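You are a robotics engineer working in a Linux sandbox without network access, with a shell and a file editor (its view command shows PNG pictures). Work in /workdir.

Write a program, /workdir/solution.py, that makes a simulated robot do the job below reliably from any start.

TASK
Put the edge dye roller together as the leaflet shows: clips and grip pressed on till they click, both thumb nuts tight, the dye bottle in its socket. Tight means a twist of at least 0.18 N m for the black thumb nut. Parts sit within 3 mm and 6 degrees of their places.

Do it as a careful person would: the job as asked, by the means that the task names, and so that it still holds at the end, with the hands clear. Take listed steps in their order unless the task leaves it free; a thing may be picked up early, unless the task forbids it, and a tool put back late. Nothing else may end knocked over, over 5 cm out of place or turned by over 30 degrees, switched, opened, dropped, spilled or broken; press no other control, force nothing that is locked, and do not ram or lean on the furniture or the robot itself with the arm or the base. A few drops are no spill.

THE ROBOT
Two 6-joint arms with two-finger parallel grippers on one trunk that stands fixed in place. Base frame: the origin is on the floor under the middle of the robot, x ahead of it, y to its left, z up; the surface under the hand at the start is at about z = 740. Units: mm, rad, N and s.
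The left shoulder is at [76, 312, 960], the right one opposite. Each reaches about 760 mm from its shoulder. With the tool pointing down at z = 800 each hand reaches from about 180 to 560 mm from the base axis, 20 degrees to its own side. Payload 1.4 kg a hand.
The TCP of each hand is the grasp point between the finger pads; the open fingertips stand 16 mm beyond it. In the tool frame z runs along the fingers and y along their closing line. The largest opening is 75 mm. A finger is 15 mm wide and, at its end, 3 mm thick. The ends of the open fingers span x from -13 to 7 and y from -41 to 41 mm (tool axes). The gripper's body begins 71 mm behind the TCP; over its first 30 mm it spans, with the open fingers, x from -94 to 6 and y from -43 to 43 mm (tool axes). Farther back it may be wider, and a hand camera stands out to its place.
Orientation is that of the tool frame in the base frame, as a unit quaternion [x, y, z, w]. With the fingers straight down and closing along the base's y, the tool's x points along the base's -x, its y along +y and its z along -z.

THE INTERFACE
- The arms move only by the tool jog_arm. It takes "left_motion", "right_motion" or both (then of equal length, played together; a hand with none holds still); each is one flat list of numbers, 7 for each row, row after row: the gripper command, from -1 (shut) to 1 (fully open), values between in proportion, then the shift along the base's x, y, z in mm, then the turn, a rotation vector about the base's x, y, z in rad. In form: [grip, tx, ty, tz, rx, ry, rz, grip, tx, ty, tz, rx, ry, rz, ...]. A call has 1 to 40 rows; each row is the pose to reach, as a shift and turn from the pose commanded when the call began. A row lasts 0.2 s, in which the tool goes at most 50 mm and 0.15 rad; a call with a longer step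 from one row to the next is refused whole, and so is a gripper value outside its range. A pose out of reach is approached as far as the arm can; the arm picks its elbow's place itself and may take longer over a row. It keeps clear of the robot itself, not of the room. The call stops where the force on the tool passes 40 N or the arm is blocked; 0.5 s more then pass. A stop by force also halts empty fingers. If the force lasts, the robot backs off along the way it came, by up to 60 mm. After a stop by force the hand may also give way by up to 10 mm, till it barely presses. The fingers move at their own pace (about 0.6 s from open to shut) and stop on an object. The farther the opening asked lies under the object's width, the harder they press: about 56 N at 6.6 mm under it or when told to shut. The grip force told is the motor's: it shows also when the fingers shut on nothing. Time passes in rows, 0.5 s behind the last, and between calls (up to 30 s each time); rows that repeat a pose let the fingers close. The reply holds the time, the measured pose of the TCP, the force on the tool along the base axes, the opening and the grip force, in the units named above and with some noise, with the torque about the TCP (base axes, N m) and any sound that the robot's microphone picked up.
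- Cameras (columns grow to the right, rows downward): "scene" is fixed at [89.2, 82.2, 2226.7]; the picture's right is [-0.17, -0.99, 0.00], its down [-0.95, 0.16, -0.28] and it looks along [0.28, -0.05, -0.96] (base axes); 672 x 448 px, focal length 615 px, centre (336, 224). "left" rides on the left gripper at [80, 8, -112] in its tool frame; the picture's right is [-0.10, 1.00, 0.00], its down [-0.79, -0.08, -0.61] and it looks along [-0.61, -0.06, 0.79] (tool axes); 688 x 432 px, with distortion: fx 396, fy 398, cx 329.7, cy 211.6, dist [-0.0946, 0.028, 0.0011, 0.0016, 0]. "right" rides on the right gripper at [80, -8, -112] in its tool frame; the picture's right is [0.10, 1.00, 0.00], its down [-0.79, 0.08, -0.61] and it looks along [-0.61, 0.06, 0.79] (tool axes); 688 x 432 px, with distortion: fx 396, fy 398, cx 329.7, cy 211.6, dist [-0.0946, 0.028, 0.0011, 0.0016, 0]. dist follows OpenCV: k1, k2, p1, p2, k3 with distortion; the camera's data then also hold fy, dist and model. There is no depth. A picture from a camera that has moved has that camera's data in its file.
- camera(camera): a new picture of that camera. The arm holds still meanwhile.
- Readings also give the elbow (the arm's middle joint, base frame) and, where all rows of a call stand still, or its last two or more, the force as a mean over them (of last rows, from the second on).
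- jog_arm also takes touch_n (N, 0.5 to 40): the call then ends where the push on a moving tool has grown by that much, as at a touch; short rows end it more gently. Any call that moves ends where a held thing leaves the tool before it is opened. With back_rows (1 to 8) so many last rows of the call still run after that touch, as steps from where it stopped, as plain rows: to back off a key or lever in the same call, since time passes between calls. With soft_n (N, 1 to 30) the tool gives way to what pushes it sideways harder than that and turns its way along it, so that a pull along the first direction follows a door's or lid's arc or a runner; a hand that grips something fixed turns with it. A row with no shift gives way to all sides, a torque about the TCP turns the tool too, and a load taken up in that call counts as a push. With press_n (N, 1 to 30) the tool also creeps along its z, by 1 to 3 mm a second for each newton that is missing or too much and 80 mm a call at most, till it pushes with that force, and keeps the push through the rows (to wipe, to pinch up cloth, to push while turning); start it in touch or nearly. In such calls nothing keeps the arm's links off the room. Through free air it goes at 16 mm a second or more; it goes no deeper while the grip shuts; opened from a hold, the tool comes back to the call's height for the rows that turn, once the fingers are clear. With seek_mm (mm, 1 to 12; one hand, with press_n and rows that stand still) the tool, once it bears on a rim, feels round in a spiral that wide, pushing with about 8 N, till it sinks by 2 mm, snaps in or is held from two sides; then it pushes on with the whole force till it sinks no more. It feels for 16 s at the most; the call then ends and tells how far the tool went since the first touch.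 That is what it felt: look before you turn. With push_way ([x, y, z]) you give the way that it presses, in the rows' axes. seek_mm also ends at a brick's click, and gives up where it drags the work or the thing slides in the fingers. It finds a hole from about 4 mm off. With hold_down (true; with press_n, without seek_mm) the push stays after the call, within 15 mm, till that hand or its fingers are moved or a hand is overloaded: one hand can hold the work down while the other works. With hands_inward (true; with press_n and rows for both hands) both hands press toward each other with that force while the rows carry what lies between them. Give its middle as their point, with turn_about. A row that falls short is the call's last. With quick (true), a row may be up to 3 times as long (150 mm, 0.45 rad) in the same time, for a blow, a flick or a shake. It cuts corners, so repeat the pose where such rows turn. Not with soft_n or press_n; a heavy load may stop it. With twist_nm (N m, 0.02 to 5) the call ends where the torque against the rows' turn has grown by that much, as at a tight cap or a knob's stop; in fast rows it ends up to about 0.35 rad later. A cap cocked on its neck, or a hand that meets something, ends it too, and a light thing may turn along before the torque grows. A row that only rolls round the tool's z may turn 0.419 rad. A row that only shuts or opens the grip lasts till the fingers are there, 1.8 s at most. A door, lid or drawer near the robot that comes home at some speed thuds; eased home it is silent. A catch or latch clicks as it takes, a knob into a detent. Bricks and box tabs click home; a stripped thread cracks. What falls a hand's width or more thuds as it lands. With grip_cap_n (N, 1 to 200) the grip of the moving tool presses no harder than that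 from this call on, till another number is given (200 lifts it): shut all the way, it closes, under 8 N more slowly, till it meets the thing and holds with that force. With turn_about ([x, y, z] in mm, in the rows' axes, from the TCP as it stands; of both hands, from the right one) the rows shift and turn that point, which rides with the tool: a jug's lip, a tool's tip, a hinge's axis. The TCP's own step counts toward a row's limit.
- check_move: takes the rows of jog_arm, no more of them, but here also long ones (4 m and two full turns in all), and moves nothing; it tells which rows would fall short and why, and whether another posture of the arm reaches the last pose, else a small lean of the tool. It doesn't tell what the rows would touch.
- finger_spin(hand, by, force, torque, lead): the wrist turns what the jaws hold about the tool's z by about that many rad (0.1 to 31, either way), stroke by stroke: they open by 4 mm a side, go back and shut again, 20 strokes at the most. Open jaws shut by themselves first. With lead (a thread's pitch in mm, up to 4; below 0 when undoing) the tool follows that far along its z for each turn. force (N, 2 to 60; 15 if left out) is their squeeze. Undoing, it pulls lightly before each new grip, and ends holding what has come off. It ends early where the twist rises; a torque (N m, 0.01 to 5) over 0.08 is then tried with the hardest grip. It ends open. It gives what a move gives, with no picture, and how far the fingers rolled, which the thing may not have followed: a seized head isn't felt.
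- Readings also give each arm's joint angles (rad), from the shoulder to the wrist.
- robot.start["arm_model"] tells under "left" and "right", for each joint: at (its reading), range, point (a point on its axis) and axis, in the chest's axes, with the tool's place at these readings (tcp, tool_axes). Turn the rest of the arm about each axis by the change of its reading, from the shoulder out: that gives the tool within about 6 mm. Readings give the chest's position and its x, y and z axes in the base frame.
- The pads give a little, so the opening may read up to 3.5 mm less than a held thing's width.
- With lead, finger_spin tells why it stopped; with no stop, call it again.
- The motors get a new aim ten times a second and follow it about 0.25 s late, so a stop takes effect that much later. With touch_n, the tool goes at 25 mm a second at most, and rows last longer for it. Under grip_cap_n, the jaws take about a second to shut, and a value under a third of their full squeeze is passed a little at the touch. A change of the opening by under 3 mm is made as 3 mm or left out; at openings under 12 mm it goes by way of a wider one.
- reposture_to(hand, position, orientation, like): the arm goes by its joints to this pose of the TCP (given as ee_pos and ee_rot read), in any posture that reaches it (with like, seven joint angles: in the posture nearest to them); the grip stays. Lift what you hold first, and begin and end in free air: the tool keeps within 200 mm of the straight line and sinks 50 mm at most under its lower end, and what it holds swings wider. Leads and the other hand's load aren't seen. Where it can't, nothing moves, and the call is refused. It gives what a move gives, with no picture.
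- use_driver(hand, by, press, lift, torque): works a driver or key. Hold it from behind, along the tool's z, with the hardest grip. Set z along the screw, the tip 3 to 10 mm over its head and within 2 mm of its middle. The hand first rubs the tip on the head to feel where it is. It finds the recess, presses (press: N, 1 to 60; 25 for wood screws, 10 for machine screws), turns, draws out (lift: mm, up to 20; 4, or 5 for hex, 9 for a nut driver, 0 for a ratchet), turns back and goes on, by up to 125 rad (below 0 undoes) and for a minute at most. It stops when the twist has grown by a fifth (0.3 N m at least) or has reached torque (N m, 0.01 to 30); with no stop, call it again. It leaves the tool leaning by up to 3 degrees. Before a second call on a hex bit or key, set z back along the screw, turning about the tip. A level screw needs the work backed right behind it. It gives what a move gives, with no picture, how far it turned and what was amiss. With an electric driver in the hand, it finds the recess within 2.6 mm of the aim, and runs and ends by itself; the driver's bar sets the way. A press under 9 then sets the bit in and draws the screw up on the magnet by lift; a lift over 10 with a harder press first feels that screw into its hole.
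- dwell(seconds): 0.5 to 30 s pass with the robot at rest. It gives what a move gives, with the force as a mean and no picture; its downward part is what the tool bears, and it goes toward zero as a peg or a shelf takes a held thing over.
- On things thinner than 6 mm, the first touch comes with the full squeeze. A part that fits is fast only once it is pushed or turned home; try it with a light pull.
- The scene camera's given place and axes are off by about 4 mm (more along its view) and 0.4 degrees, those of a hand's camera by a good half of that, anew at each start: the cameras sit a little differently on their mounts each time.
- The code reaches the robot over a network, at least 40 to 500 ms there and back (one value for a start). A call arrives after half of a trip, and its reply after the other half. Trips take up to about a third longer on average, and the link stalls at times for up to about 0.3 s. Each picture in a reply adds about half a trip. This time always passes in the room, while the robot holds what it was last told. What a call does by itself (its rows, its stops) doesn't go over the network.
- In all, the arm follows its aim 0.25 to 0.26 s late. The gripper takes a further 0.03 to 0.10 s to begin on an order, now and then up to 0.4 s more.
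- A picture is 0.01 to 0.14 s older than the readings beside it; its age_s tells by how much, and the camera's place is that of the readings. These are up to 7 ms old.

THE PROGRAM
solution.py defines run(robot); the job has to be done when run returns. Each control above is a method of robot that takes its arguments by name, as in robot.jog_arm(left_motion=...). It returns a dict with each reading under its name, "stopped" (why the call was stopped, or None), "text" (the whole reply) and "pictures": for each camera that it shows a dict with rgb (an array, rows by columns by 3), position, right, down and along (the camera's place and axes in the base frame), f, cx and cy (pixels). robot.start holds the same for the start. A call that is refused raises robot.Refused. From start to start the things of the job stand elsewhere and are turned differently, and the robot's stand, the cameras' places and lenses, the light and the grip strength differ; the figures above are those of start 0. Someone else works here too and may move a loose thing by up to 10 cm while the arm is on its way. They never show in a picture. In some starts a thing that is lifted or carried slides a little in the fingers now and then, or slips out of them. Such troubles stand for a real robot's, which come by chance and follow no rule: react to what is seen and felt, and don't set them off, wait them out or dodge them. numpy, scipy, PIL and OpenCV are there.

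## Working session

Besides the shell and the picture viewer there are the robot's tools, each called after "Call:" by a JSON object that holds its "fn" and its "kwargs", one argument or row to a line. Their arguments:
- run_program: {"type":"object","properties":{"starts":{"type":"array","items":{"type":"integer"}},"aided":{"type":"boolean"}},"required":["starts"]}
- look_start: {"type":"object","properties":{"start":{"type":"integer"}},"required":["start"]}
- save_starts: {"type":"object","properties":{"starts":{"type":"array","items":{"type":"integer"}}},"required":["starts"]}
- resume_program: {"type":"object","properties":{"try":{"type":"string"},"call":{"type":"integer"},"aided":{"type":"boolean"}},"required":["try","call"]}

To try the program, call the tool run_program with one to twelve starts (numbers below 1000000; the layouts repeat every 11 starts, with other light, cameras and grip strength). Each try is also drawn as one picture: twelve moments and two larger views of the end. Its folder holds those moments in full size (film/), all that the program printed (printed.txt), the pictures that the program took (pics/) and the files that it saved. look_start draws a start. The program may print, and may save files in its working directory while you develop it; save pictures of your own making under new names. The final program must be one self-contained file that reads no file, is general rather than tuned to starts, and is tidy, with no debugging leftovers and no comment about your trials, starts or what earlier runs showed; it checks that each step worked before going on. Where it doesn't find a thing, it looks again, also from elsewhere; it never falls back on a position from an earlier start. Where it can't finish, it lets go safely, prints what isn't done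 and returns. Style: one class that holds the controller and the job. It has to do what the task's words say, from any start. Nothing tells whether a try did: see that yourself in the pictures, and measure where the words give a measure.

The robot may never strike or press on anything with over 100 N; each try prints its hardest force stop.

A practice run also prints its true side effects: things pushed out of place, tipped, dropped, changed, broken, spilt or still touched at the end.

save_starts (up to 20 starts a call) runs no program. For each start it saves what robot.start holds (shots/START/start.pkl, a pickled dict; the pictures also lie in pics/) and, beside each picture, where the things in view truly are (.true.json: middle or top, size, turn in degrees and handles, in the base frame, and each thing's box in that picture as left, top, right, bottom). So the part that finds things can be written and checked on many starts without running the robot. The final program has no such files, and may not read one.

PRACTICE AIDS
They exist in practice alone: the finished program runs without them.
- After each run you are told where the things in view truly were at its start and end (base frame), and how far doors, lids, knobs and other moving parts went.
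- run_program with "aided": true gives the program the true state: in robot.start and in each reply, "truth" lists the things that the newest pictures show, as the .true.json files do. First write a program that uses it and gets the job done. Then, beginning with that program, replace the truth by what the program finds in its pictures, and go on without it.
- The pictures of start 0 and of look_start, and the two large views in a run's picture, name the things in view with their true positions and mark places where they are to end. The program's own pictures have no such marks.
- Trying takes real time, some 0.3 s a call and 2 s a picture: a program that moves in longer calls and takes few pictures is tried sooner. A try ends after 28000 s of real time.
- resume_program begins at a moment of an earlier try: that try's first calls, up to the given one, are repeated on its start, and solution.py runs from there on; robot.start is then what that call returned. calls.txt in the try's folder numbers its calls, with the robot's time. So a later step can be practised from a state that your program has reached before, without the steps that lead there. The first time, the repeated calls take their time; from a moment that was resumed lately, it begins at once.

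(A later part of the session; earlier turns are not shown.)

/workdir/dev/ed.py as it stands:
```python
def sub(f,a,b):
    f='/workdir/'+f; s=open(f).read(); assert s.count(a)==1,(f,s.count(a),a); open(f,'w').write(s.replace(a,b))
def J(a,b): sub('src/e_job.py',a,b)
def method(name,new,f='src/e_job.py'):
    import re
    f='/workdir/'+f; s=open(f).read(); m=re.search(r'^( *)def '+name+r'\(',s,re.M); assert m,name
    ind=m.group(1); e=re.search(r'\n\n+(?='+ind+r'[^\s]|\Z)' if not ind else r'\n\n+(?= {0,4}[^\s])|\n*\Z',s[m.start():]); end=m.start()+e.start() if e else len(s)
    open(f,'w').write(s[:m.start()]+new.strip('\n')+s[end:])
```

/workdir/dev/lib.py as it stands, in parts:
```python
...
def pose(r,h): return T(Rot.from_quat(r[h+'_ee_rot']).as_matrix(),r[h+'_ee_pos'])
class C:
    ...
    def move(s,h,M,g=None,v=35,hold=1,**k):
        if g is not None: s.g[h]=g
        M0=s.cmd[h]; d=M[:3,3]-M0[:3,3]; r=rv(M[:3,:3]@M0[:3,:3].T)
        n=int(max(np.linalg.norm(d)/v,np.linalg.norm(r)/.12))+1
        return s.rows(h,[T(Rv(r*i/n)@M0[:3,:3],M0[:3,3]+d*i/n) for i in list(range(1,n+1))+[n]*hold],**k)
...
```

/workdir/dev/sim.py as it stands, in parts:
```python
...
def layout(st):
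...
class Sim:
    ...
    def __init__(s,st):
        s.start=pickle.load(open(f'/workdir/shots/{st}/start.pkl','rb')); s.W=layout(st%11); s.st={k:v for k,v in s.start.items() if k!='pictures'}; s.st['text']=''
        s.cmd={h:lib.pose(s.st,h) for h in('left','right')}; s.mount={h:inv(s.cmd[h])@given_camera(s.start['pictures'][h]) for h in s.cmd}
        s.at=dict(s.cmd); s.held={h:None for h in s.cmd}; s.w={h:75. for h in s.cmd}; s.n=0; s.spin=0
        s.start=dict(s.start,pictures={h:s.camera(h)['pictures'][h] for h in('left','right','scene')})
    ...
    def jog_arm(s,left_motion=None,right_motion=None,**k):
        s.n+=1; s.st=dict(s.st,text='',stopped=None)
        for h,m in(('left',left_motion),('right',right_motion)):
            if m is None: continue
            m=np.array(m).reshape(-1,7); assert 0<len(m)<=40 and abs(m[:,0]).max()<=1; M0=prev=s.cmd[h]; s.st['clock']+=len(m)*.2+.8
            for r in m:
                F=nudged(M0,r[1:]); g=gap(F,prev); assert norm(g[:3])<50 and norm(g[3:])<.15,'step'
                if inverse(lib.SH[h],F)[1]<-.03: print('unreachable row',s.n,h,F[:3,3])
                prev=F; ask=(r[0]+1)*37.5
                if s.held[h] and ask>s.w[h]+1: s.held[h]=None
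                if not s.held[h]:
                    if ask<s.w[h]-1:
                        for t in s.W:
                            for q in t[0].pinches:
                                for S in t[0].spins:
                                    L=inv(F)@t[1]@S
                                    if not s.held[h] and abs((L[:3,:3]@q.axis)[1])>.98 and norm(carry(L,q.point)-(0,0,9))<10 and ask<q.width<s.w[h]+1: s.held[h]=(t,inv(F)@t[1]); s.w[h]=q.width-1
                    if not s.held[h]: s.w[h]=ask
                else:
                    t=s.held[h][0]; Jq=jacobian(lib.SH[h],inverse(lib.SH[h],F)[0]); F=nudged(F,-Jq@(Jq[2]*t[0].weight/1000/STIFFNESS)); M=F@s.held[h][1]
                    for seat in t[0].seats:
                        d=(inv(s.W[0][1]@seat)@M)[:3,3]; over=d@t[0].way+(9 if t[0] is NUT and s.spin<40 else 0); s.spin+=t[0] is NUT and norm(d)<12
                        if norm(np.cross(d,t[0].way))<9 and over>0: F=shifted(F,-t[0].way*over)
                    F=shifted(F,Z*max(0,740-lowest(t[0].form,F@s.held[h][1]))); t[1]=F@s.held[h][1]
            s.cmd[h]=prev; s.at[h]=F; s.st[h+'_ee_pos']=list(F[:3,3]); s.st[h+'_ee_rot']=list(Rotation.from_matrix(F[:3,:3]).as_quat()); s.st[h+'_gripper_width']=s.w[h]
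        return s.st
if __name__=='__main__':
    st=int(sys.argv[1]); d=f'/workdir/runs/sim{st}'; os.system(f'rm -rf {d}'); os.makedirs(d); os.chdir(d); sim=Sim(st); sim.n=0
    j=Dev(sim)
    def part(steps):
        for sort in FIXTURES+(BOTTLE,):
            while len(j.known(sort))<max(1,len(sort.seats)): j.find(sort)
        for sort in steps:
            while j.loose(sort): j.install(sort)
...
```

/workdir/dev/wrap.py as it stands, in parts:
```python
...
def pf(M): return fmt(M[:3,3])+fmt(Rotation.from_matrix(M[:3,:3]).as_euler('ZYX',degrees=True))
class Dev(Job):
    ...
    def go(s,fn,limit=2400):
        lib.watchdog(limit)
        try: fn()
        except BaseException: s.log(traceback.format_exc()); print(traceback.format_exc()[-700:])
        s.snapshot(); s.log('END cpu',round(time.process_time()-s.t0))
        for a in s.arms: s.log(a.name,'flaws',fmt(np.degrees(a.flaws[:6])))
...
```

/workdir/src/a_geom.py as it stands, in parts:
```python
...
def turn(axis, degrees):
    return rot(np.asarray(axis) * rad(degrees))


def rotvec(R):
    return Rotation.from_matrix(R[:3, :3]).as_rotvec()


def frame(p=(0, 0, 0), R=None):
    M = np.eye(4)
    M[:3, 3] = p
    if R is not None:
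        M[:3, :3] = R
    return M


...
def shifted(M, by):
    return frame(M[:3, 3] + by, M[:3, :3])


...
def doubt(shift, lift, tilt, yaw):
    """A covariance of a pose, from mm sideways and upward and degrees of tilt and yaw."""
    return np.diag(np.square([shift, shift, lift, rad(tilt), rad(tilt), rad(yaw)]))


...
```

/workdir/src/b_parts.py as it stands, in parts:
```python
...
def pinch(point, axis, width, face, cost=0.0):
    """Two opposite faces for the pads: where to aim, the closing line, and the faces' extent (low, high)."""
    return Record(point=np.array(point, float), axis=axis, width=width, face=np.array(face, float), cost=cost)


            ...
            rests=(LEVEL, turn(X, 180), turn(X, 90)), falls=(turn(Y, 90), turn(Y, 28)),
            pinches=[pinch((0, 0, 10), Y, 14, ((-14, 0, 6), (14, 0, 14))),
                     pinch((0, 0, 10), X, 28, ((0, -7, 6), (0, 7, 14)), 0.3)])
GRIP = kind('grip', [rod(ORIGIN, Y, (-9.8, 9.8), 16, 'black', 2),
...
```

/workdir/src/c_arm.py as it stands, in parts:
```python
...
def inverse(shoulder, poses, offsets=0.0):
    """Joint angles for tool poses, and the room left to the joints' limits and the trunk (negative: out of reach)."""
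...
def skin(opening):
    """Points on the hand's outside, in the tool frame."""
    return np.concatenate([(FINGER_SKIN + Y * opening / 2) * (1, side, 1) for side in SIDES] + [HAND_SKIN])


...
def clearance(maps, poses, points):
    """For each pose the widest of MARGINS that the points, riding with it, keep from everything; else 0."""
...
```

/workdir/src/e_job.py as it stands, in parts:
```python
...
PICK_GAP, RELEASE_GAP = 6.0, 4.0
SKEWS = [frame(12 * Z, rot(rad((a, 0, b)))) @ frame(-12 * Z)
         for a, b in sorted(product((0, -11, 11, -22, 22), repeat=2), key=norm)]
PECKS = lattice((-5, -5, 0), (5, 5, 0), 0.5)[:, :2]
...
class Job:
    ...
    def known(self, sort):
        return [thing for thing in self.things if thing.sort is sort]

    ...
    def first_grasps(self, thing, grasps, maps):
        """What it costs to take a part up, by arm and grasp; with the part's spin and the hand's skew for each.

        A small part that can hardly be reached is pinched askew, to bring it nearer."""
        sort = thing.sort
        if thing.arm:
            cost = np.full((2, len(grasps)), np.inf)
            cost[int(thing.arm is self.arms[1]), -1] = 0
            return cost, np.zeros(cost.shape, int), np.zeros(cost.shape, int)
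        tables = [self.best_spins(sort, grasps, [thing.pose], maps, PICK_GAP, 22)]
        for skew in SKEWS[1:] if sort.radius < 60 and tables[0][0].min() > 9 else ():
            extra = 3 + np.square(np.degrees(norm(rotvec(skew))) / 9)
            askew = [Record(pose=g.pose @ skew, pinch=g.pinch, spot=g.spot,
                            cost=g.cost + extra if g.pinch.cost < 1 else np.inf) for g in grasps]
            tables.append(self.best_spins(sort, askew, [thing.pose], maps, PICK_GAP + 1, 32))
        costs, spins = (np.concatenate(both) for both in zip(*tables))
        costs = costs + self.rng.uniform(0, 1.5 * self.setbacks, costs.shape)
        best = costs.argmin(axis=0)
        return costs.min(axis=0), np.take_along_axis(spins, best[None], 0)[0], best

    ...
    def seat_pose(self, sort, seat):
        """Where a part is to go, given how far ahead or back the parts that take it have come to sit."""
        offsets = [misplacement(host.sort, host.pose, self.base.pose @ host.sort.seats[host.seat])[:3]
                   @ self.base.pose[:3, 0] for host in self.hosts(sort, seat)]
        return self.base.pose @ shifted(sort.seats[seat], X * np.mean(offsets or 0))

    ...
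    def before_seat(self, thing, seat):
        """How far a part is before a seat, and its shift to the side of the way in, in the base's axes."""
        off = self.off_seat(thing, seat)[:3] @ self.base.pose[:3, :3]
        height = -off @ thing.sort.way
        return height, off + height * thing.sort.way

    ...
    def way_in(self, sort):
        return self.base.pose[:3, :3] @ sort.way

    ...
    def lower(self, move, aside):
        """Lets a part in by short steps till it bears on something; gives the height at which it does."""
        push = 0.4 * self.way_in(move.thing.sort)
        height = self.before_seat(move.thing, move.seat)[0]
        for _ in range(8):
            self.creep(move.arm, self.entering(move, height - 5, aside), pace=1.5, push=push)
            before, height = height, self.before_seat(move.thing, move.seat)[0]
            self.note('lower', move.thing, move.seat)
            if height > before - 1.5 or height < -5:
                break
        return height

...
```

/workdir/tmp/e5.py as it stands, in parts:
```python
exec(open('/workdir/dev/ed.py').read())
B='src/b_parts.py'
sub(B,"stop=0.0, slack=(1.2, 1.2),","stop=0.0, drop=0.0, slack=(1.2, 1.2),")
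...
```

```bash
cd /workdir; cat > tmp/t9.py <<'E'
exec(open('/workdir/dev/sim.py').read().split("if __name__")[0])
st=5
j=Job(Sim(st))
for s,M in layout(st): j.add(s,M,doubt(1,1,1,1))
t=max(j.known(CLIP),key=lambda t:t.pose[0,3]); print(pf(t.pose))
for stage in (0,1):
  if stage:
    for sort in STEPS[:4]:
      for k,u in enumerate(j.known(sort)): u.pose=j.seat_pose(sort,k); u.seat=k
  maps=j.maps(t)
  P=[];D=[]
  for ax,w in ((Y,14),(X,28)):
   for sp,flip,lean,a,b,zt,dx in product((0,180),SIDES,np.arange(-70,71,3.5),range(-24,25,6),range(-24,25,6),(8,10,12),(-8,-4,0,4,8)):
    if ax is X and dx: continue
    z=turn(ax,lean)@-Z
    if (t.pose[:3,:3]@turn(Z,sp)@z)[0]<.3: continue
    R=np.array([np.cross(ax*flip,z),ax*flip,z]).T@rot(rad((a,0,b)))
    P.append(t.pose@frame(R=turn(Z,sp))@frame(np.r_[dx,0,zt]-R@(0.5,0,15),R)); D.append((w,flip,lean,a,b,zt,dx))
  P=np.array(P); D=np.array(D)
  for arm in j.arms:
    room=j.room(arm,P); up=P.copy(); up[:,2,3]+=25; room2=j.room(arm,up)
    for w in (14,28):
      k=np.flatnonzero((room>.02)&(D[:,0]==w)); fr=clearance(maps,P[k],np.r_[skin(w+14),skin(w)]); print(stage,arm.name,w,len(k),(fr>0).sum()); k=k[fr>0]; fr=fr[fr>0]
      for i in np.argsort(np.hypot(D[k,3],D[k,4])-3*fr)[:8]: print('    ',D[k[i]],'room',room[k[i]].round(2),room2[k[i]].round(2),'free',fr[i],'z',P[k[i]][:3,2],'x',P[k[i]][:3,0],inverse(arm.shoulder,P[k[i]])[0])
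E
timeout 500 python3 tmp/t9.py
```

```text
(669.0 -50.0 740.0)(-117.0 0.0 0.0)
0 left 14 0 0
0 left 28 2574 0
0 right 14 12484 250
     [14. -1. 49.  0.  0. 12.  8.] room 0.05 0.04 free 4.0 z [ 0.34  0.67 -0.66] x [-0.3  -0.58 -0.75] [0.26 1.42 0.53 0.53 0.6  0.63]
     [14. -1. 49.  0.  0. 10.  8.] room 0.05 0.04 free 4.0 z [ 0.34  0.67 -0.66] x [-0.3  -0.58 -0.75] [0.26 1.42 0.53 0.53 0.6  0.63]
     [ 14.   1. -49.   0.   0.  12.  -8.] room 0.05 0.04 free 4.0 z [ 0.34  0.67 -0.66] x [-0.3  -0.58 -0.75] [0.26 1.42 0.53 0.53 0.6  0.63]
     [ 14.   1. -49.   0.   0.  10.  -8.] room 0.05 0.04 free 4.0 z [ 0.34  0.67 -0.66] x [-0.3  -0.58 -0.75] [0.26 1.42 0.53 0.53 0.6  0.63]
     [14. -1. 49.  0.  0.  8.  8.] room 0.05 0.05 free 2.0 z [ 0.34  0.67 -0.66] x [-0.3  -0.58 -0.75] [0.26 1.43 0.53 0.52 0.6  0.63]
     [14. -1. 49.  0. -6. 12.  4.] room 0.07 0.06 free 4.0 z [ 0.34  0.67 -0.66] x [-0.2  -0.63 -0.75] [0.27 1.41 0.56 0.51 0.59 0.73]
     [14. -1. 49.  0. -6. 12.  0.] room 0.03 0.02 free 4.0 z [ 0.34  0.67 -0.66] x [-0.2  -0.63 -0.75] [0.27 1.44 0.5  0.54 0.59 0.72]
     [14. -1. 49.  6.  0. 12.  8.] room 0.33 0.32 free 4.0 z [ 0.43  0.62 -0.65] x [-0.3  -0.58 -0.75] [0.28 1.28 0.85 0.28 0.5  0.58]
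0 right 28 2494 2
     [ 28.  -1.  35. -24. -12.  12.   0.] room 0.09 0.07 free 2.0 z [ 0.62  0.14 -0.77] x [-0.78  0.17 -0.6 ] [ 0.39  1.37  0.59  0.5  -0.11 -0.48]
     [ 28.   1. -35. -24. -12.  12.   0.] room 0.09 0.07 free 2.0 z [ 0.62  0.14 -0.77] x [-0.78  0.17 -0.6 ] [ 0.39  1.37  0.59  0.5  -0.11 -0.48]
1 left 14 0 0
1 left 28 2574 0
1 right 14 12484 250
     [14. -1. 49.  0.  0. 12.  8.] room 0.05 0.04 free 4.0 z [ 0.34  0.67 -0.66] x [-0.3  -0.58 -0.75] [0.26 1.42 0.53 0.53 0.6  0.63]
     [14. -1. 49.  0.  0. 10.  8.] room 0.05 0.04 free 4.0 z [ 0.34  0.67 -0.66] x [-0.3  -0.58 -0.75] [0.26 1.42 0.53 0.53 0.6  0.63]
     [ 14.   1. -49.   0.   0.  12.  -8.] room 0.05 0.04 free 4.0 z [ 0.34  0.67 -0.66] x [-0.3  -0.58 -0.75] [0.26 1.42 0.53 0.53 0.6  0.63]
     [ 14.   1. -49.   0.   0.  10.  -8.] room 0.05 0.04 free 4.0 z [ 0.34  0.67 -0.66] x [-0.3  -0.58 -0.75] [0.26 1.42 0.53 0.53 0.6  0.63]
     [14. -1. 49.  0.  0.  8.  8.] room 0.05 0.05 free 2.0 z [ 0.34  0.67 -0.66] x [-0.3  -0.58 -0.75] [0.26 1.43 0.53 0.52 0.6  0.63]
     [14. -1. 49.  0. -6. 12.  4.] room 0.07 0.06 free 4.0 z [ 0.34  0.67 -0.66] x [-0.2  -0.63 -0.75] [0.27 1.41 0.56 0.51 0.59 0.73]
     [14. -1. 49.  0. -6. 12.  0.] room 0.03 0.02 free 4.0 z [ 0.34  0.67 -0.66] x [-0.2  -0.63 -0.75] [0.27 1.44 0.5  0.54 0.59 0.72]
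     [14. -1. 49.  6.  0. 12.  8.] room 0.33 0.32 free 4.0 z [ 0.43  0.62 -0.65] x [-0.3  -0.58 -0.75] [0.28 1.28 0.85 0.28 0.5  0.58]
1 right 28 2494 0
```

View /workdir/shots/5/pics/000_scene.png

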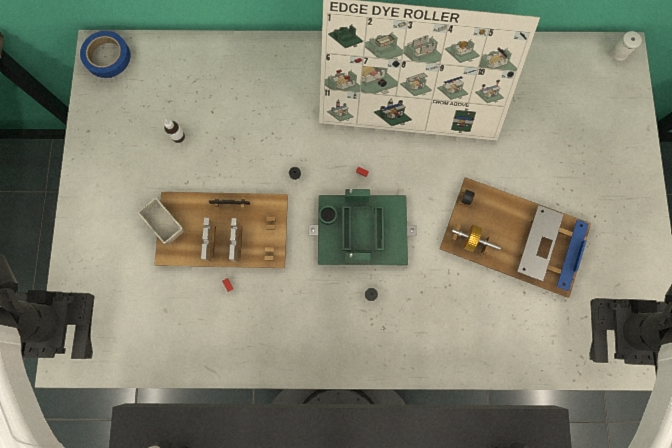

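```bash
cd /workdir; cat > tmp/e1.py <<'E'
exec(open('/workdir/dev/ed.py').read())
J('''SKEWS = [frame(12 * Z, rot(rad((a, 0, b)))) @ frame(-12 * Z)
         for a, b in sorted(product((0, -11, 11, -22, 22), repeat=2), key=norm)]''',
'''SKEWS = [frame(12 * Z, rot(rad(tilt))) @ frame(-12 * Z)
         for tilt in sorted(product(range(-21, 22, 7), (0, LEAN_STEP / 2), range(-21, 22, 7)), key=norm)]''')
J('''        for skew in SKEWS[1:] if sort.radius < 60 and tables[0][0].min() > 9 else ():
            extra = 3 + np.square(np.degrees(norm(rotvec(skew))) / 9)
''','''        for skew in SKEWS[1:] if sort.radius < 60 else ():
            extra = 3 + np.square(np.degrees(norm(rotvec(skew))) / 9)
            if min(costs.min() for costs, _ in tables) < extra + 5:
                break
''')
sub('src/b_parts.py','''            pinches=[pinch((0, 0, 10), Y, 14, ((-14, 0, 6), (14, 0, 14))),
                     pinch((0, 0, 10), X, 28, ((0, -7, 6), (0, 7, 14)), 0.3)])''',
'''            pinches=[*[pinch((x, 0, 10 + x / 5), Y, 14, ((-14, 0, 6), (14, 0, 14)), x / 8) for x in (0, 7)],
                     *[pinch((0, 0, z), X, 28, ((0, -7, 6), (0, 7, 14)), cost) for z, cost in ((10, 0.3), (7, 0.9))]])''')
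E
python3 tmp/e1.py; (timeout 550 python3 tmp/t6.py 0 1 2 3 4 > tmp/o1 2>&1 & timeout 550 python3 tmp/t6.py 5 6 7 8 9 10 > tmp/o2 2>&1; wait); cat tmp/o1 tmp/o2
```

```text
L0 tro:l3/38 che:l2/30 che:l3/45 rol:r1/23 wip:l7/45 cli:l17/30>r3/0 cli:r49/45>l23/45>r5/23 gri:r2/8[cen 1 0] pla:r4/23 fen:r2/30 nut:r1/8[r195/8] nut:r3/45[r90/45] bot:l1/30 23
L1 tro:r6/45 che:l3/53 che:l12/15>r2/15 rol:r1/0 wip:l21/30>r5/15 cli:r3/0 cli:l25/45s(14 4 0)>r2/0 gri:r1/0[cen 1 0] pla:r2/8 fen:r1/15 nut:r1/0[r195/0] nut:r2/38[r150/30] bot:r3/45 11
L2 aside clip 14 tro:l2/30 che:l2/23 che:l2/38 rol:r1/30 wip:l7/38 cli:l5/23 cli:r24/45s(-7 0 0)>r5/23 gri:r3/45[cen 1 0] pla:r4/30 fen:r2/30 nut:l1/8[l195/8] nut:l2/38[l90/45] bot:l14/8>l2/60 13
L3 tro:l3/38 che:l2/30 che:l3/45 rol:r1/23 wip:l7/45 cli:l6/30 cli:l19/38>r3/0 gri:r2/15[cen 1 0] pla:r4/23 fen:r2/23 nut:r2/30[r195/8] nut:r3/45[r90/45] bot:l2/53 8
L4 tro:l20/38>l3/38 che:l2/30 che:l3/45 rol:r1/23 wip:l7/45 cli:l6/30 cli:l35/0>l22/45>r3/0 gri:r2/15[cen 1 0] pla:r4/23 fen:r2/23 nut:r1/8[r195/8] nut:r2/38[r90/45] bot:l1/30 11
L5 tro:l3/38 che:l2/30 che:l3/45 rol:r1/23 wip:l7/45 cli:l6/30 cli:r25/45s(7 0 0)>r3/0 gri:r2/15[cen 1 0] pla:r4/23 fen:r2/23 nut:r1/8[r195/8] nut:l3/45[r90/45] bot:l3/53 11
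L6 aside bottle 14 tro:l2/30 che:l2/15 che:l2/30 rol:l1/38 wip:l6/30 cli:l3/0 cli:r5/38 gri:r3/38[cen 1 0] pla:r6/45 fen:r7/38 nut:r3/45[l195/8] nut:l3/45[l75/38] bot:l1/23 4
L7 tro:l2/30 che:l2/30 che:l2/38 rol:r2/45 wip:l7/38 cli:l5/38 cli:l6/30 gri:r3/33[cen 2 0] pla:r6/53 fen:r4/53 nut:r2/38[l150/30] nut:r17/53>l3/45[l60/45] bot:l2/45 7
L8 tro:l6/30 che:l2/30 che:l3/45 rol:r1/23 wip:l7/45 cli:r3/0 cli:l6/30 gri:r2/15[cen 1 0] pla:r4/23 fen:r2/23 nut:r23/45>l3/68[r90/53] nut:r31/30s(-21 0 -14)>r1/8[r195/8] bot:l1/38 25
L9 tro:l3/23 che:l1/15 che:l2/30 rol:r1/38 wip:l6/30 cli:l6/38 cli:l25/30>l3/0 gri:r3/38[cen 1 0] pla:r6/53 fen:r3/38 nut:l1/0[l195/8] nut:r5/45[l75/38] bot:l1/23 9
L10 tro:l3/38 che:l1/0 che:l1/8 rol:l1/23 wip:l7/23 cli:l2/0 cli:l5/15 gri:r6/45[cen 1 0] pla:l6/53 fen:r12/8>l1/0 nut:l2/23[l195/8] nut:l9/53[l165/23] bot:l0/0 3
```

```bash
cd /workdir; cat > tmp/e2.py <<'E'
exec(open('/workdir/dev/ed.py').read())
sub('dev/sim.py',"s.n+=1; s.st=dict(s.st,text='',stopped=None)","s.n+=1; s.st=dict(s.st,text='',stopped=None,heard=None)")
sub('dev/sim.py',"""over=d@t[0].way+(9 if t[0] is NUT and s.spin<40 else 0); s.spin+=t[0] is NUT and norm(d)<12
                        if norm(np.cross(d,t[0].way))<9 and over>0: F=shifted(F,-t[0].way*over)""",
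"""over=d@t[0].way
                        if t[0] is NUT and norm(d)<40:
                            s.turns[id(t)]=s.turns.get(id(t),0)+('twist_nm' in k)*abs(g[5])/6.283; over+=max(0,6-2*s.turns[id(t)]); s.st[h+'_ft_torque']=[0,0,.6*(s.turns[id(t)]>3)]
                        if norm(np.cross(d,t[0].way))<9:
                            if over>0: F=shifted(F,-t[0].way*over)
                            if over>-3: F=shifted(F,X*(np.clip(d[0],-1,1)-d[0]))
                            if over>8 and t[0].press: s.st['heard']='snap'""")
sub('dev/sim.py',"s.n=0; s.spin=0","s.n=0; s.turns={}")
s=open('/workdir/dev/sim.py').read(); s=s[:s.index("    def part(steps):")]+"    j.go(j.work,int(sys.argv[2]) if len(sys.argv)>2 else 550)\n"; open('/workdir/dev/sim.py','w').write(s)
E
python3 tmp/e2.py; (timeout 570 python3 dev/sim.py 3 > tmp/o1 2>&1 & timeout 570 python3 dev/sim.py 6 > tmp/o2 2>&1; wait); tail -20 tmp/o1 tmp/o2; grep -v '^       pic' runs/sim3/log.txt | cut -c1-200 | head -150
```

```text
[0 0s] == find the base
[5 13s] recognise base (537 -54 784) 45 0.67 (533.0 -50.1 739.8)(-0.0 -0.0 -0.0) 
       base:0.67(1.1 1.6 -0.2)0.0
[5 13s] FOUND base (533.0 -50.1 740.0)(-0.0 -0.0 -0.0)
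[5 13s] == find the parts board
[8 22s] recognise parts board (555 236 750) 45 0.74 (557.6 239.0 739.9)(-2.0 -0.0 -0.1) 
       parts b:0.74(1.7 -1.3 -0.1)4.0
[8 22s] FOUND parts board (557.5 239.1 740.0)(-2.0 -0.0 -0.0)
[8 22s] == find the roller rest
[11 30s] recognise roller rest (450 -331 762) 45 0.72 (451.9 -328.7 739.8)(-9.0 0.0 0.0) 
       roller :0.72(28.1 -3.9 -0.2)33.0
[11 30s] FOUND roller rest (451.5 -328.8 740.0)(-9.1 0.0 0.0)
[11 30s] == find the bottle
[14 38s] recognise bottle (734 278 788) 45 0.69 (735.3 277.3 739.3)(-1.8 0.1 0.1) 
       bottle:0.68(0.9 -0.6 -0.5)0.1
[16 41s] FOUND bottle (735.4 277.1 739.9)(0.0 0.0 0.1)
[16 41s] == find the trough
[18 47s] recognise trough (499 470 754) 45 0.63 (501.0 470.9 739.1)(53.0 0.0 -0.1) 
       trough:0.63(2.3 1.2 -0.8)8.0
[20 50s] FOUND trough (500.8 471.0 739.9)(53.0 -0.0 0.0)
[20 50s] == find the nut
[23 59s] recognise nut (584 -580 752) 45 0.72 (586.3 -583.0 738.1)(0.6 0.2 0.1) 
       nut:0.73(2.8 -2.8 -1.9)0.2
[25 63s] FOUND nut (587.0 -583.1 740.0)(0.0 0.0 0.0)
[25 63s] == find the nut
[27 70s] recognise nut (702 -227 752) 45 0.74 (706.6 -225.6 739.5)(1.5 0.3 -0.0) 
       nut:0.74(1.0 0.2 -0.5)0.1
[29 72s] FOUND nut (706.6 -226.1 740.0)(-0.0 0.1 -0.0)
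[29 72s] == find the clip
[32 84s] recognise clip (428 284 747) 45 0.75 (428.3 284.0 740.0)(86.0 -0.0 -0.0) 
       clip:0.75(0.1 0.3 -0.0)3.9
[34 86s] FOUND clip (428.2 284.1 740.0)(86.1 -0.0 -0.0)
[34 86s] == find the clip
[36 91s] recognise clip (661 178 748) 45 0.72 (662.2 179.8 740.0)(62.9 -0.0 0.0) 
       clip:0.72(-0.2 -0.4 0.0)3.0
[38 95s] FOUND clip (662.3 179.9 740.0)(62.9 -0.0 0.0)
[38 95s] == fit the trough
[38 95s] PICK trough (500.5 471.0 739.8)(53.0 -0.0 0.0) left seat 0 cost 2.5 w 52 skew (0 0 0) z (0.37 0.49 -0.79) x (-0.48 -0.63 -0.61) -> z (0.61 0.00 -0.79) x (-0.79 0.00 -0.61)
[48 113s] held open 51 vs plan (-0.0 -0.0 -0.1)(-0.0 -0.0 -0.0)
[52 123s] lined up trough 0 (-0.3 -0.1 19.9)(-0.1 -0.3 -0.0) F (0.5 0.3 0.0) lag (0.0 -0.0 0.0)
[53 126s] lower trough 0 (-1.6 1.0 12.5)(0.2 0.4 -0.0) F (0.5 0.3 0.0) lag (0.0 -0.0 0.0)
[54 128s] lower trough 0 (-1.6 1.0 5.0)(0.2 0.4 -0.0) F (0.5 0.3 0.0) lag (0.0 -0.0 0.0)
[55 131s] lower trough 0 (-1.3 1.1 -0.1)(0.2 0.4 -0.0) F (0.5 0.3 0.0) lag (0.4 -0.0 2.4)
[56 133s] lower trough 0 (-1.3 1.1 -0.1)(0.2 0.4 -0.0) F (0.5 0.3 0.0) lag (0.4 0.0 7.5)
[59 141s] wiggle trough 0 (-1.3 3.2 -0.1)(0.5 0.8 -0.1) [-9.3  0.7] 10.03 F (0.5 0.3 0.0) lag (6.3 0.0 4.9)
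[60 145s] peck trough 0 (-14.9 9.7 -8.2)(2.1 3.4 -0.3) [0. 0. 0.] 3.5 F (0.5 0.3 0.0) lag (-0.0 0.0 13.7)
[61 149s] lower trough 0 (-16.6 10.8 -11.5)(0.2 0.4 -0.0) F (0.5 0.3 0.0) lag (0.0 -0.0 4.0)
[64 156s] wiggle trough 0 (-6.8 12.9 -11.1)(0.5 0.8 -0.1) [-9.4  2.6] 11.95 F (0.5 0.3 0.0) lag (0.0 0.0 5.3)
[65 160s] peck trough 0 (-12.1 6.8 -8.2)(2.1 3.4 0.2) [ 3. -3.  0.] 3.5 F (0.5 0.3 0.0) lag (-0.1 0.1 25.2)
[66 164s] peck trough 0 (-12.2 6.9 -8.1)(2.1 3.4 -0.3) [ 3. -3.  0.] 3.5 F (0.5 0.3 0.0) lag (-0.1 0.1 25.3)
[67 168s] peck trough 0 (-12.2 7.0 -8.1)(2.1 3.4 -0.8) [ 3. -3.  0.] 3.5 F (0.5 0.3 0.0) lag (-0.1 0.1 25.3)
[68 172s] peck trough 0 (-12.1 6.8 -8.2)(2.1 3.4 0.2) [ 3. -3.  0.] 3.5 F (0.5 0.3 0.0) lag (-0.1 0.1 25.2)
[69 176s] peck trough 0 (-12.2 6.9 -8.1)(2.1 3.4 -0.3) [ 3. -3.  0.] 3.5 F (0.5 0.3 0.0) lag (-0.1 0.1 25.3)
[70 180s] peck trough 0 (-12.2 7.0 -8.1)(2.1 3.4 -0.8) [ 3. -3.  0.] 3.5 F (0.5 0.3 0.0) lag (-0.1 0.1 25.3)
[71 184s] peck trough 0 (-12.1 6.8 -8.2)(2.1 3.4 0.2) [ 3. -3.  0.] 3.5 F (0.5 0.3 0.0) lag (-0.1 0.1 25.2)
[72 188s] peck trough 0 (-12.2 6.9 -8.1)(2.1 3.4 -0.3) [ 3. -3.  0.] 3.5 F (0.5 0.3 0.0) lag (-0.1 0.1 25.3)
[73 192s] peck trough 0 (-12.2 7.0 -8.1)(2.1 3.4 -0.8) [ 3. -3.  0.] 3.5 F (0.5 0.3 0.0) lag (-0.1 0.1 25.3)
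[74 196s] peck trough 0 (-12.1 6.8 -8.2)(2.1 3.4 0.2) [ 3. -3.  0.] 3.5 F (0.5 0.3 0.0) lag (-0.1 0.1 25.2)
[75 200s] peck trough 0 (-12.2 6.9 -8.1)(2.1 3.4 -0.3) [ 3. -3.  0.] 3.5 F (0.5 0.3 0.0) lag (-0.1 0.1 25.3)
[76 204s] peck trough 0 (-12.2 7.0 -8.1)(2.1 3.4 -0.8) [ 3. -3.  0.] 3.5 F (0.5 0.3 0.0) lag (-0.1 0.1 25.3)
[80 212s] lined up trough 0 (-0.4 -0.1 19.9)(-0.3 -0.2 -0.0) F (0.5 0.3 0.0) lag (0.0 -0.0 0.0)
[81 215s] lower trough 0 (-1.6 1.0 12.4)(0.2 0.4 -0.0) F (0.5 0.3 0.0) lag (0.0 -0.0 0.0)
[82 218s] lower trough 0 (-1.6 1.0 4.9)(0.2 0.4 -0.0) F (0.5 0.3 0.0) lag (0.0 -0.0 0.0)
[83 220s] lower trough 0 (-1.1 1.1 -0.1)(0.2 0.4 -0.0) F (0.5 0.3 0.0) lag (0.6 -0.0 2.5)
[84 222s] lower trough 0 (-1.1 1.1 -0.1)(0.2 0.4 -0.0) F (0.5 0.3 0.0) lag (0.6 0.0 7.5)
[87 230s] wiggle trough 0 (-1.1 3.3 -0.1)(0.5 0.8 -0.1) [-9.3  0.9] 10.23 F (0.5 0.3 0.0) lag (6.5 0.0 4.9)
[88 234s] peck trough 0 (-14.9 9.7 -8.2)(2.1 3.4 -0.3) [0. 0. 0.] 3.5 F (0.5 0.3 0.0) lag (-0.0 0.0 13.6)
[89 238s] lower trough 0 (-16.6 10.8 -11.5)(0.2 0.4 -0.0) F (0.5 0.3 0.0) lag (-0.0 0.0 4.0)
[92 246s] wiggle trough 0 (-6.9 13.0 -11.1)(0.5 0.8 -0.1) [-9.4  2.5] 11.95 F (0.5 0.3 0.0) lag (-0.0 0.0 5.3)
[93 250s] peck trough 0 (-12.1 6.9 -8.2)(2.1 3.4 0.2) [ 3. -3.  0.] 3.5 F (0.5 0.3 0.0) lag (-0.1 0.1 25.2)
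[94 254s] peck trough 0 (-12.2 6.9 -8.2)(2.1 3.4 -0.3) [ 3. -3.  0.] 3.5 F (0.5 0.3 0.0) lag (-0.1 0.1 25.3)
[95 258s] peck trough 0 (-12.2 7.0 -8.2)(2.1 3.4 -0.8) [ 3. -3.  0.] 3.5 F (0.5 0.3 0.0) lag (-0.1 0.1 25.3)
[96 262s] peck trough 0 (-12.1 6.9 -8.2)(2.1 3.4 0.1) [ 3. -3.  0.] 3.5 F (0.5 0.3 0.0) lag (-0.1 0.1 25.2)
[97 266s] peck trough 0 (-12.2 6.9 -8.2)(2.1 3.4 -0.3) [ 3. -3.  0.] 3.5 F (0.5 0.3 0.0) lag (-0.1 0.1 25.3)
[98 270s] peck trough 0 (-12.2 7.0 -8.2)(2.1 3.4 -0.8) [ 3. -3.  0.] 3.5 F (0.5 0.3 0.0) lag (-0.1 0.1 25.3)
[99 274s] peck trough 0 (-12.1 6.9 -8.2)(2.1 3.4 0.1) [ 3. -3.  0.] 3.5 F (0.5 0.3 0.0) lag (-0.1 0.1 25.2)
[100 278s] peck trough 0 (-12.2 6.9 -8.2)(2.1 3.4 -0.3) [ 3. -3.  0.] 3.5 F (0.5 0.3 0.0) lag (-0.1 0.1 25.3)
[101 282s] peck trough 0 (-12.2 7.0 -8.2)(2.1 3.4 -0.8) [ 3. -3.  0.] 3.5 F (0.5 0.3 0.0) lag (-0.1 0.1 25.3)
[102 286s] peck trough 0 (-12.1 6.9 -8.2)(2.1 3.4 0.1) [ 3. -3.  0.] 3.5 F (0.5 0.3 0.0) lag (-0.1 0.1 25.2)
[103 290s] peck trough 0 (-12.2 6.9 -8.2)(2.1 3.4 -0.3) [ 3. -3.  0.] 3.5 F (0.5 0.3 0.0) lag (-0.1 0.1 25.3)
[104 294s] peck trough 0 (-12.2 7.0 -8.2)(2.1 3.4 -0.8) [ 3. -3.  0.] 3.5 F (0.5 0.3 0.0) lag (-0.1 0.1 25.3)
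[108 301s] lined up trough 0 (-0.4 -0.1 19.9)(-0.3 -0.2 -0.0) F (0.5 0.3 0.0) lag (-0.0 -0.0 0.0)
[109 304s] lower trough 0 (-1.6 1.0 12.4)(0.2 0.4 -0.0) F (0.5 0.3 0.0) lag (-0.0 -0.0 -0.0)
[110 307s] lower trough 0 (-1.6 1.1 4.9)(0.2 0.4 -0.0) F (0.5 0.3 0.0) lag (-0.0 -0.0 -0.0)
[111 309s] lower trough 0 (-1.3 1.1 -0.1)(0.2 0.4 -0.0) F (0.5 0.3 0.0) lag (0.4 0.0 2.5)
[112 311s] lower trough 0 (-1.3 1.1 -0.1)(0.2 0.4 -0.0) F (0.5 0.3 0.0) lag (0.4 0.0 7.5)
[115 319s] wiggle trough 0 (-1.2 3.3 -0.1)(0.5 0.8 -0.1) [-9.3  0.8] 10.08 F (0.5 0.3 0.0) lag (6.4 0.0 4.9)
[116 323s] peck trough 0 (-14.9 9.7 -8.1)(2.1 3.4 -0.3) [0. 0. 0.] 3.5 F (0.5 0.3 0.0) lag (-0.0 0.0 13.7)
[117 327s] lower trough 0 (-16.6 10.8 -11.5)(0.2 0.4 -0.0) F (0.5 0.3 0.0) lag (-0.0 0.0 4.0)
[120 335s] wiggle trough 0 (-6.9 13.0 -11.0)(0.5 0.8 -0.1) [-9.4  2.5] 11.95 F (0.5 0.3 0.0) lag (-0.0 0.0 5.3)
[121 339s] peck trough 0 (-12.1 6.9 -8.1)(2.1 3.4 0.2) [ 3. -3.  0.] 3.5 F (0.5 0.3 0.0) lag (-0.1 0.1 25.2)
[122 343s] peck trough 0 (-12.2 6.9 -8.1)(2.1 3.4 -0.3) [ 3. -3.  0.] 3.5 F (0.5 0.3 0.0) lag (-0.1 0.1 25.3)
[123 347s] peck trough 0 (-12.2 7.0 -8.1)(2.1 3.4 -0.8) [ 3. -3.  0.] 3.5 F (0.5 0.3 0.0) lag (-0.1 0.1 25.3)
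[124 351s] peck trough 0 (-12.2 6.9 -8.1)(2.1 3.4 0.2) [ 3. -3.  0.] 3.5 F (0.5 0.3 0.0) lag (-0.1 0.1 25.2)
[125 355s] peck trough 0 (-12.2 6.9 -8.1)(2.1 3.4 -0.3) [ 3. -3.  0.] 3.5 F (0.5 0.3 0.0) lag (-0.1 0.1 25.3)
[126 359s] peck trough 0 (-12.2 7.0 -8.1)(2.1 3.4 -0.8) [ 3. -3.  0.] 3.5 F (0.5 0.3 0.0) lag (-0.1 0.1 25.3)
[127 363s] peck trough 0 (-12.2 6.9 -8.1)(2.1 3.4 0.2) [ 3. -3.  0.] 3.5 F (0.5 0.3 0.0) lag (-0.1 0.1 25.2)
[128 367s] peck trough 0 (-12.2 6.9 -8.1)(2.1 3.4 -0.3) [ 3. -3.  0.] 3.5 F (0.5 0.3 0.0) lag (-0.1 0.1 25.3)
[129 371s] peck trough 0 (-12.2 7.0 -8.1)(2.1 3.4 -0.8) [ 3. -3.  0.] 3.5 F (0.5 0.3 0.0) lag (-0.1 0.1 25.3)
[130 375s] peck trough 0 (-12.2 6.9 -8.1)(2.1 3.4 0.2) [ 3. -3.  0.] 3.5 F (0.5 0.3 0.0) lag (-0.1 0.1 25.2)
[131 379s] peck trough 0 (-12.2 6.9 -8.1)(2.1 3.4 -0.3) [ 3. -3.  0.] 3.5 F (0.5 0.3 0.0) lag (-0.1 0.1 25.3)
[132 383s] peck trough 0 (-12.2 7.0 -8.1)(2.1 3.4 -0.8) [ 3. -3.  0.] 3.5 F (0.5 0.3 0.0) lag (-0.1 0.1 25.3)
[133 388s] MISHAP the trough does not go in
[133 388s] == put the trough down
[145 412s] == find the trough
[147 415s] recognise trough (335 134 754) 50 0.63 (334.5 134.3 739.0)(89.9 0.0 -0.1) 
       trough:0.63(-0.5 0.7 -0.9)0.1
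[149 418s] FOUND trough (334.1 134.5 739.6)(90.0 -0.1 0.0)
[149 418s] == fit the trough
[149 418s] PICK trough (334.1 134.5 739.6)(90.0 -0.1 0.0) right seat 0 cost 2.4 w 52 skew (0 0 0) z (-0.00 0.38 -0.92) x (-0.00 -0.92 -0.38) -> z (0.38 -0.00 -0.92) x (-0.92 0.00 -0.38)
[160 442s] held open 51 vs plan (-0.2 0.0 0.1)(0.0 0.4 -0.0)
[164 451s] lined up trough 0 (0.1 0.0 20.0)(0.0 0.0 0.0) F (0.3 0.6 0.3) lag (0.0 0.0 -0.0)
[165 454s] lower trough 0 (-1.3 -0.7 13.2)(-0.1 0.3 0.0) F (0.3 0.6 0.3) lag (0.0 0.0 -0.0)
[166 456s] lower trough 0 (-1.3 -0.7 6.4)(-0.1 0.3 0.0) F (0.3 0.6 0.3) lag (0.0 0.0 -0.0)
[167 459s] lower trough 0 (-1.1 -0.7 0.1)(-0.1 0.3 0.0) F (0.3 0.6 0.3) lag (0.2 0.0 0.5)
[168 461s] lower trough 0 (-1.1 -0.7 0.1)(-0.1 0.3 0.0) F (0.3 0.6 0.3) lag (0.3 -0.0 6.8)
[171 469s] wiggle trough 0 (-1.1 -2.0 0.2)(-0.3 0.6 0.0) [-1.1  0.9] 2.02 F (0.3 0.6 0.3) lag (1.8 0.0 3.7)
[172 472s] in trough 0 (-1.1 -2.8 0.2)(-0.2 0.4 0.0) 0 F (0.3 0.6 0.3) lag (1.7 0.0 2.3)
[178 479s] released trough 0 (-1.0 -3.3 -0.1)(-0.1 0.7 0.0) 0.77 0.77 [-0.9 -3.2 -0.2]
[178 479s] MISHAP the trough does not seem to sit
[179 482s] == fit the trough
[181 486s] released trough 0 (-1.0 -3.4 -0.1)(-0.3 0.6 -0.0) 0.73 0.73 [-0.9 -3.2 -0.3]
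[181 486s] PICK trough (532.2 -53.3 751.9)(179.9 -0.6 0.3) right seat 0 cost 2.6 w 52 skew (0 0 0) z (0.37 -0.00 -0.93) x (-0.93 -0.00 -0.37) -> z (0.38 -0.00 -0.92) x (-0.92 0.00 -0.38)
[191 502s] held open 51 vs plan (0.1 0.0 -0.1)(0.2 -0.0 -0.1)
[195 506s] lined up trough 0 (0.0 0.0 20.0)(-0.0 -0.0 -0.0) F (0.3 0.6 0.3) lag (0.0 0.0 -0.0)
[196 508s] lower trough 0 (-1.3 -0.7 13.2)(-0.1 0.3 0.0) F (0.3 0.6 0.3) lag (0.0 0.0 -0.0)
[197 511s] lower trough 0 (-1.3 -0.7 6.4)(-0.1 0.3 0.0) F (0.3 0.6 0.3) lag (0.0 0.0 -0.0)
[198 513s] lower trough 0 (-1.1 -0.7 0.0)(-0.1 0.3 0.0) F (0.3 0.6 0.3) lag (0.3 0.0 0.5)
[199 516s] lower trough 0 (-1.1 -0.7 0.0)(-0.1 0.3 0.0) F (0.3 0.6 0.3) lag (0.3 0.0 6.8)
[202 523s] wiggle trough 0 (-1.1 -2.0 0.1)(-0.3 0.6 0.0) [-1.1  0.9] 2.01 F (0.3 0.6 0.3) lag (1.7 0.0 3.7)
[203 527s] in trough 0 (-1.1 -2.8 0.1)(-0.2 0.4 0.0) 0 F (0.3 0.6 0.3) lag (1.7 0.0 2.3)
[209 534s] released trough 0 (-1.0 -3.2 -0.2)(-0.0 0.7 0.0) 0.79 0.80 [-1.7 -3.1 -0.1]
[209 534s] MISHAP the trough does not seem to sit
[210 537s] == fit the trough
[212 541s] released trough 0 (-1.0 -3.3 -0.1)(-0.3 0.7 -0.0) 0.74 0.73 [-0.9 -3.1 -0.3]
[212 541s] PICK trough (532.2 -53.2 751.9)(179.9 -0.6 0.3) right seat 0 cost 2.5 w 52 skew (0 0 0) z (0.37 -0.00 -0.93) x (-0.93 -0.00 -0.37) -> z (0.38 -0.00 -0.92) x (-0.92 0.00 -0.38)
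[222 557s] held open 51 vs plan (0.1 0.0 -0.1)(0.2 -0.0 -0.1)
[226 560s] lined up trough 0 (0.0 0.0 20.0)(-0.0 -0.0 -0.0) F (0.3 0.6 0.3) lag (0.0 0.0 -0.0)
[227 563s] lower trough 0 (-1.3 -0.7 13.2)(-0.1 0.3 0.0) F (0.3 0.6 0.3) lag (0.0 0.0 -0.0)
[228 565s] lower trough 0 (-1.3 -0.7 6.3)(-0.1 0.3 0.0) F (0.3 0.6 0.3) lag (0.0 0.0 -0.0)
[229 568s] lower trough 0 (-1.1 -0.7 -0.0)(-0.1 0.3 0.0) F (0.3 0.6 0.3) lag (0.3 0.0 0.5)
[230 570s] lower trough 0 (-1.1 -0.7 -0.0)(-0.1 0.3 0.0) F (0.3 0.6 0.3) lag (0.3 0.0 6.8)
[233 578s] wiggle trough 0 (-1.1 -2.0 0.0)(-0.3 0.6 0.0) [-1.1  0.9] 2.01 F (0.3 0.6 0.3) lag (1.7 0.0 3.7)
[234 581s] in trough 0 (-1.1 -2.8 0.0)(-0.2 0.4 0.0) 0 F (0.3 0.6 0.3) lag (1.7 0.0 2.3)
[240 589s] released trough 0 (-1.5 -3.2 -0.1)(0.0 0.2 -0.0) 0.80 0.80 [-1.1 -3.1 -0.2]
[240 589s] MISHAP the trough does not seem to sit
[241 592s] == fit the trough
[243 596s] released trough 0 (-1.1 -3.3 -0.2)(-0.3 0.5 -0.1) 0.73 0.74 [-0.9 -3.1 -0.3]
[243 596s] PICK trough (532.1 -53.2 751.8)(179.9 -0.5 0.2) right seat 0 cost 3.2 w 52 skew (0 0 0) z (0.60 -0.00 -0.80) x (-0.80 -0.00 -0.60) -> z (0.61 -0.00 -0.79) x (-0.79 0.00 -0.61)
[253 612s] held open 51 vs plan (0.1 -0.0 -0.1)(0.2 -0.1 -0.1)tail: option used in invalid context -- 2
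```

```bash
cd /workdir; cat > tmp/e2.py <<'E'
exec(open('/workdir/dev/ed.py').read())
sub('dev/sim.py',"""                        if norm(np.cross(d,t[0].way))<9:
                            if over>0: F=shifted(F,-t[0].way*over)
                            if over>-3: F=shifted(F,X*(np.clip(d[0],-1,1)-d[0]))
""","""                        was=(inv(s.W[0][1]@seat)@t[1])[:3,3]
                        if norm(np.cross(was,t[0].way))<4 and norm(was)<25:
                            if over>0: F=shifted(F,-t[0].way*over)
                            side=d-t[0].way*(d@t[0].way)
                            if was@t[0].way>-t[0].entry: F=shifted(F,np.clip(side,-.8,.8)-side); F=frame(F[:3,3],F[:3,:3]) if over<3 or t[0] is NUT else shifted(t[1]@inv(s.held[h][1]),0)
""")
J('''        push = 0.4 * self.way_in(move.thing.sort)
        height = self.before_seat(move.thing, move.seat)[0]
        for _ in range(8):
''','''        height = self.before_seat(move.thing, move.seat)[0]
        for _ in range(8):
            push = 0.4 * self.way_in(move.thing.sort) * (height < move.thing.sort.entry - 2)
''')
E
python3 tmp/e2.py; (timeout 570 python3 dev/sim.py 3 > tmp/o1 2>&1 & timeout 570 python3 dev/sim.py 6 > tmp/o2 2>&1; wait); cat tmp/o1 tmp/o2; for s in 3 6; do grep -E '==|MISHAP|LOST|END|Error' runs/sim$s/log.txt | cut -c1-100 | grep -v '== find' | head -60; done
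```

```text
While trying to fit the wiper: the wiper does not seem to sit.
[38 95s] == fit the trough
[67 153s] == fit the cheek
[93 199s] == fit the cheek
[119 247s] == fit the roller
[147 304s] == fit the wiper
[176 360s] MISHAP the wiper does not seem to sit
[177 363s] == fit the wiper
[206 417s] == fit the clip
[235 480s] == fit the clip
[259 521s] == fit the clip
[288 583s] == fit the grip
[315 633s] == centre the roller
[317 637s] == fit the plate
[343 684s] == fit the fence
[369 731s] == fit the nut
[396 783s] == tighten the nut
[423 877s] == fit the nut
[450 927s] == tighten the nut
[492 1046s] == fit the bottle
[520 1110s] END cpu 61
[37 94s] == take the bottle off the base
[62 141s] == fit the trough
[91 195s] == fit the cheek
[117 241s] == fit the cheek
[143 288s] == fit the roller
[168 336s] == fit the wiper
[194 381s] == fit the clip
[222 436s] == fit the clip
[251 498s] == fit the grip
[278 549s] == centre the roller
[281 561s] == fit the plate
[308 615s] == fit the fence
[334 663s] == fit the nut
[361 712s] == tighten the nut
[389 813s] == fit the nut
[416 863s] == tighten the nut
[463 987s] == fit the bottle
[490 1047s] END cpu 57
```

```bash
cd /workdir; grep -n -A8 'def watchdog' dev/lib.py; cat > solution.py <<'E'
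exec(open('/workdir/dev/wrap.py').read())
def run(robot):
    j=Dev(robot); j.go(j.work,3300)
E
rm -rf runs/sim*; df -h /workdir | tail -1; du -sh runs
```

```text
4:def watchdog(sec):
5-    def h(*a): raise SystemExit('WATCHDOG')
6-    signal.signal(signal.SIGALRM,h); signal.alarm(int(sec))
7-    t=threading.Timer(sec+30,lambda:os._exit(3)); t.daemon=True; t.start()
8-DOWN=np.array([[-1,0,0],[0,1,0],[0,0,-1.]])
9-def Rv(v): return cv2.Rodrigues(np.array(v,float))[0]
10-def rv(R): return Rot.from_matrix(R).as_rotvec()
11-def Rx(a): return Rv([np.radians(a),0,0])
12-def Ry(a): return Rv([0,np.radians(a),0])
/dev/vda        252G  3.4G   78G   5% /
1.9G	runs
```

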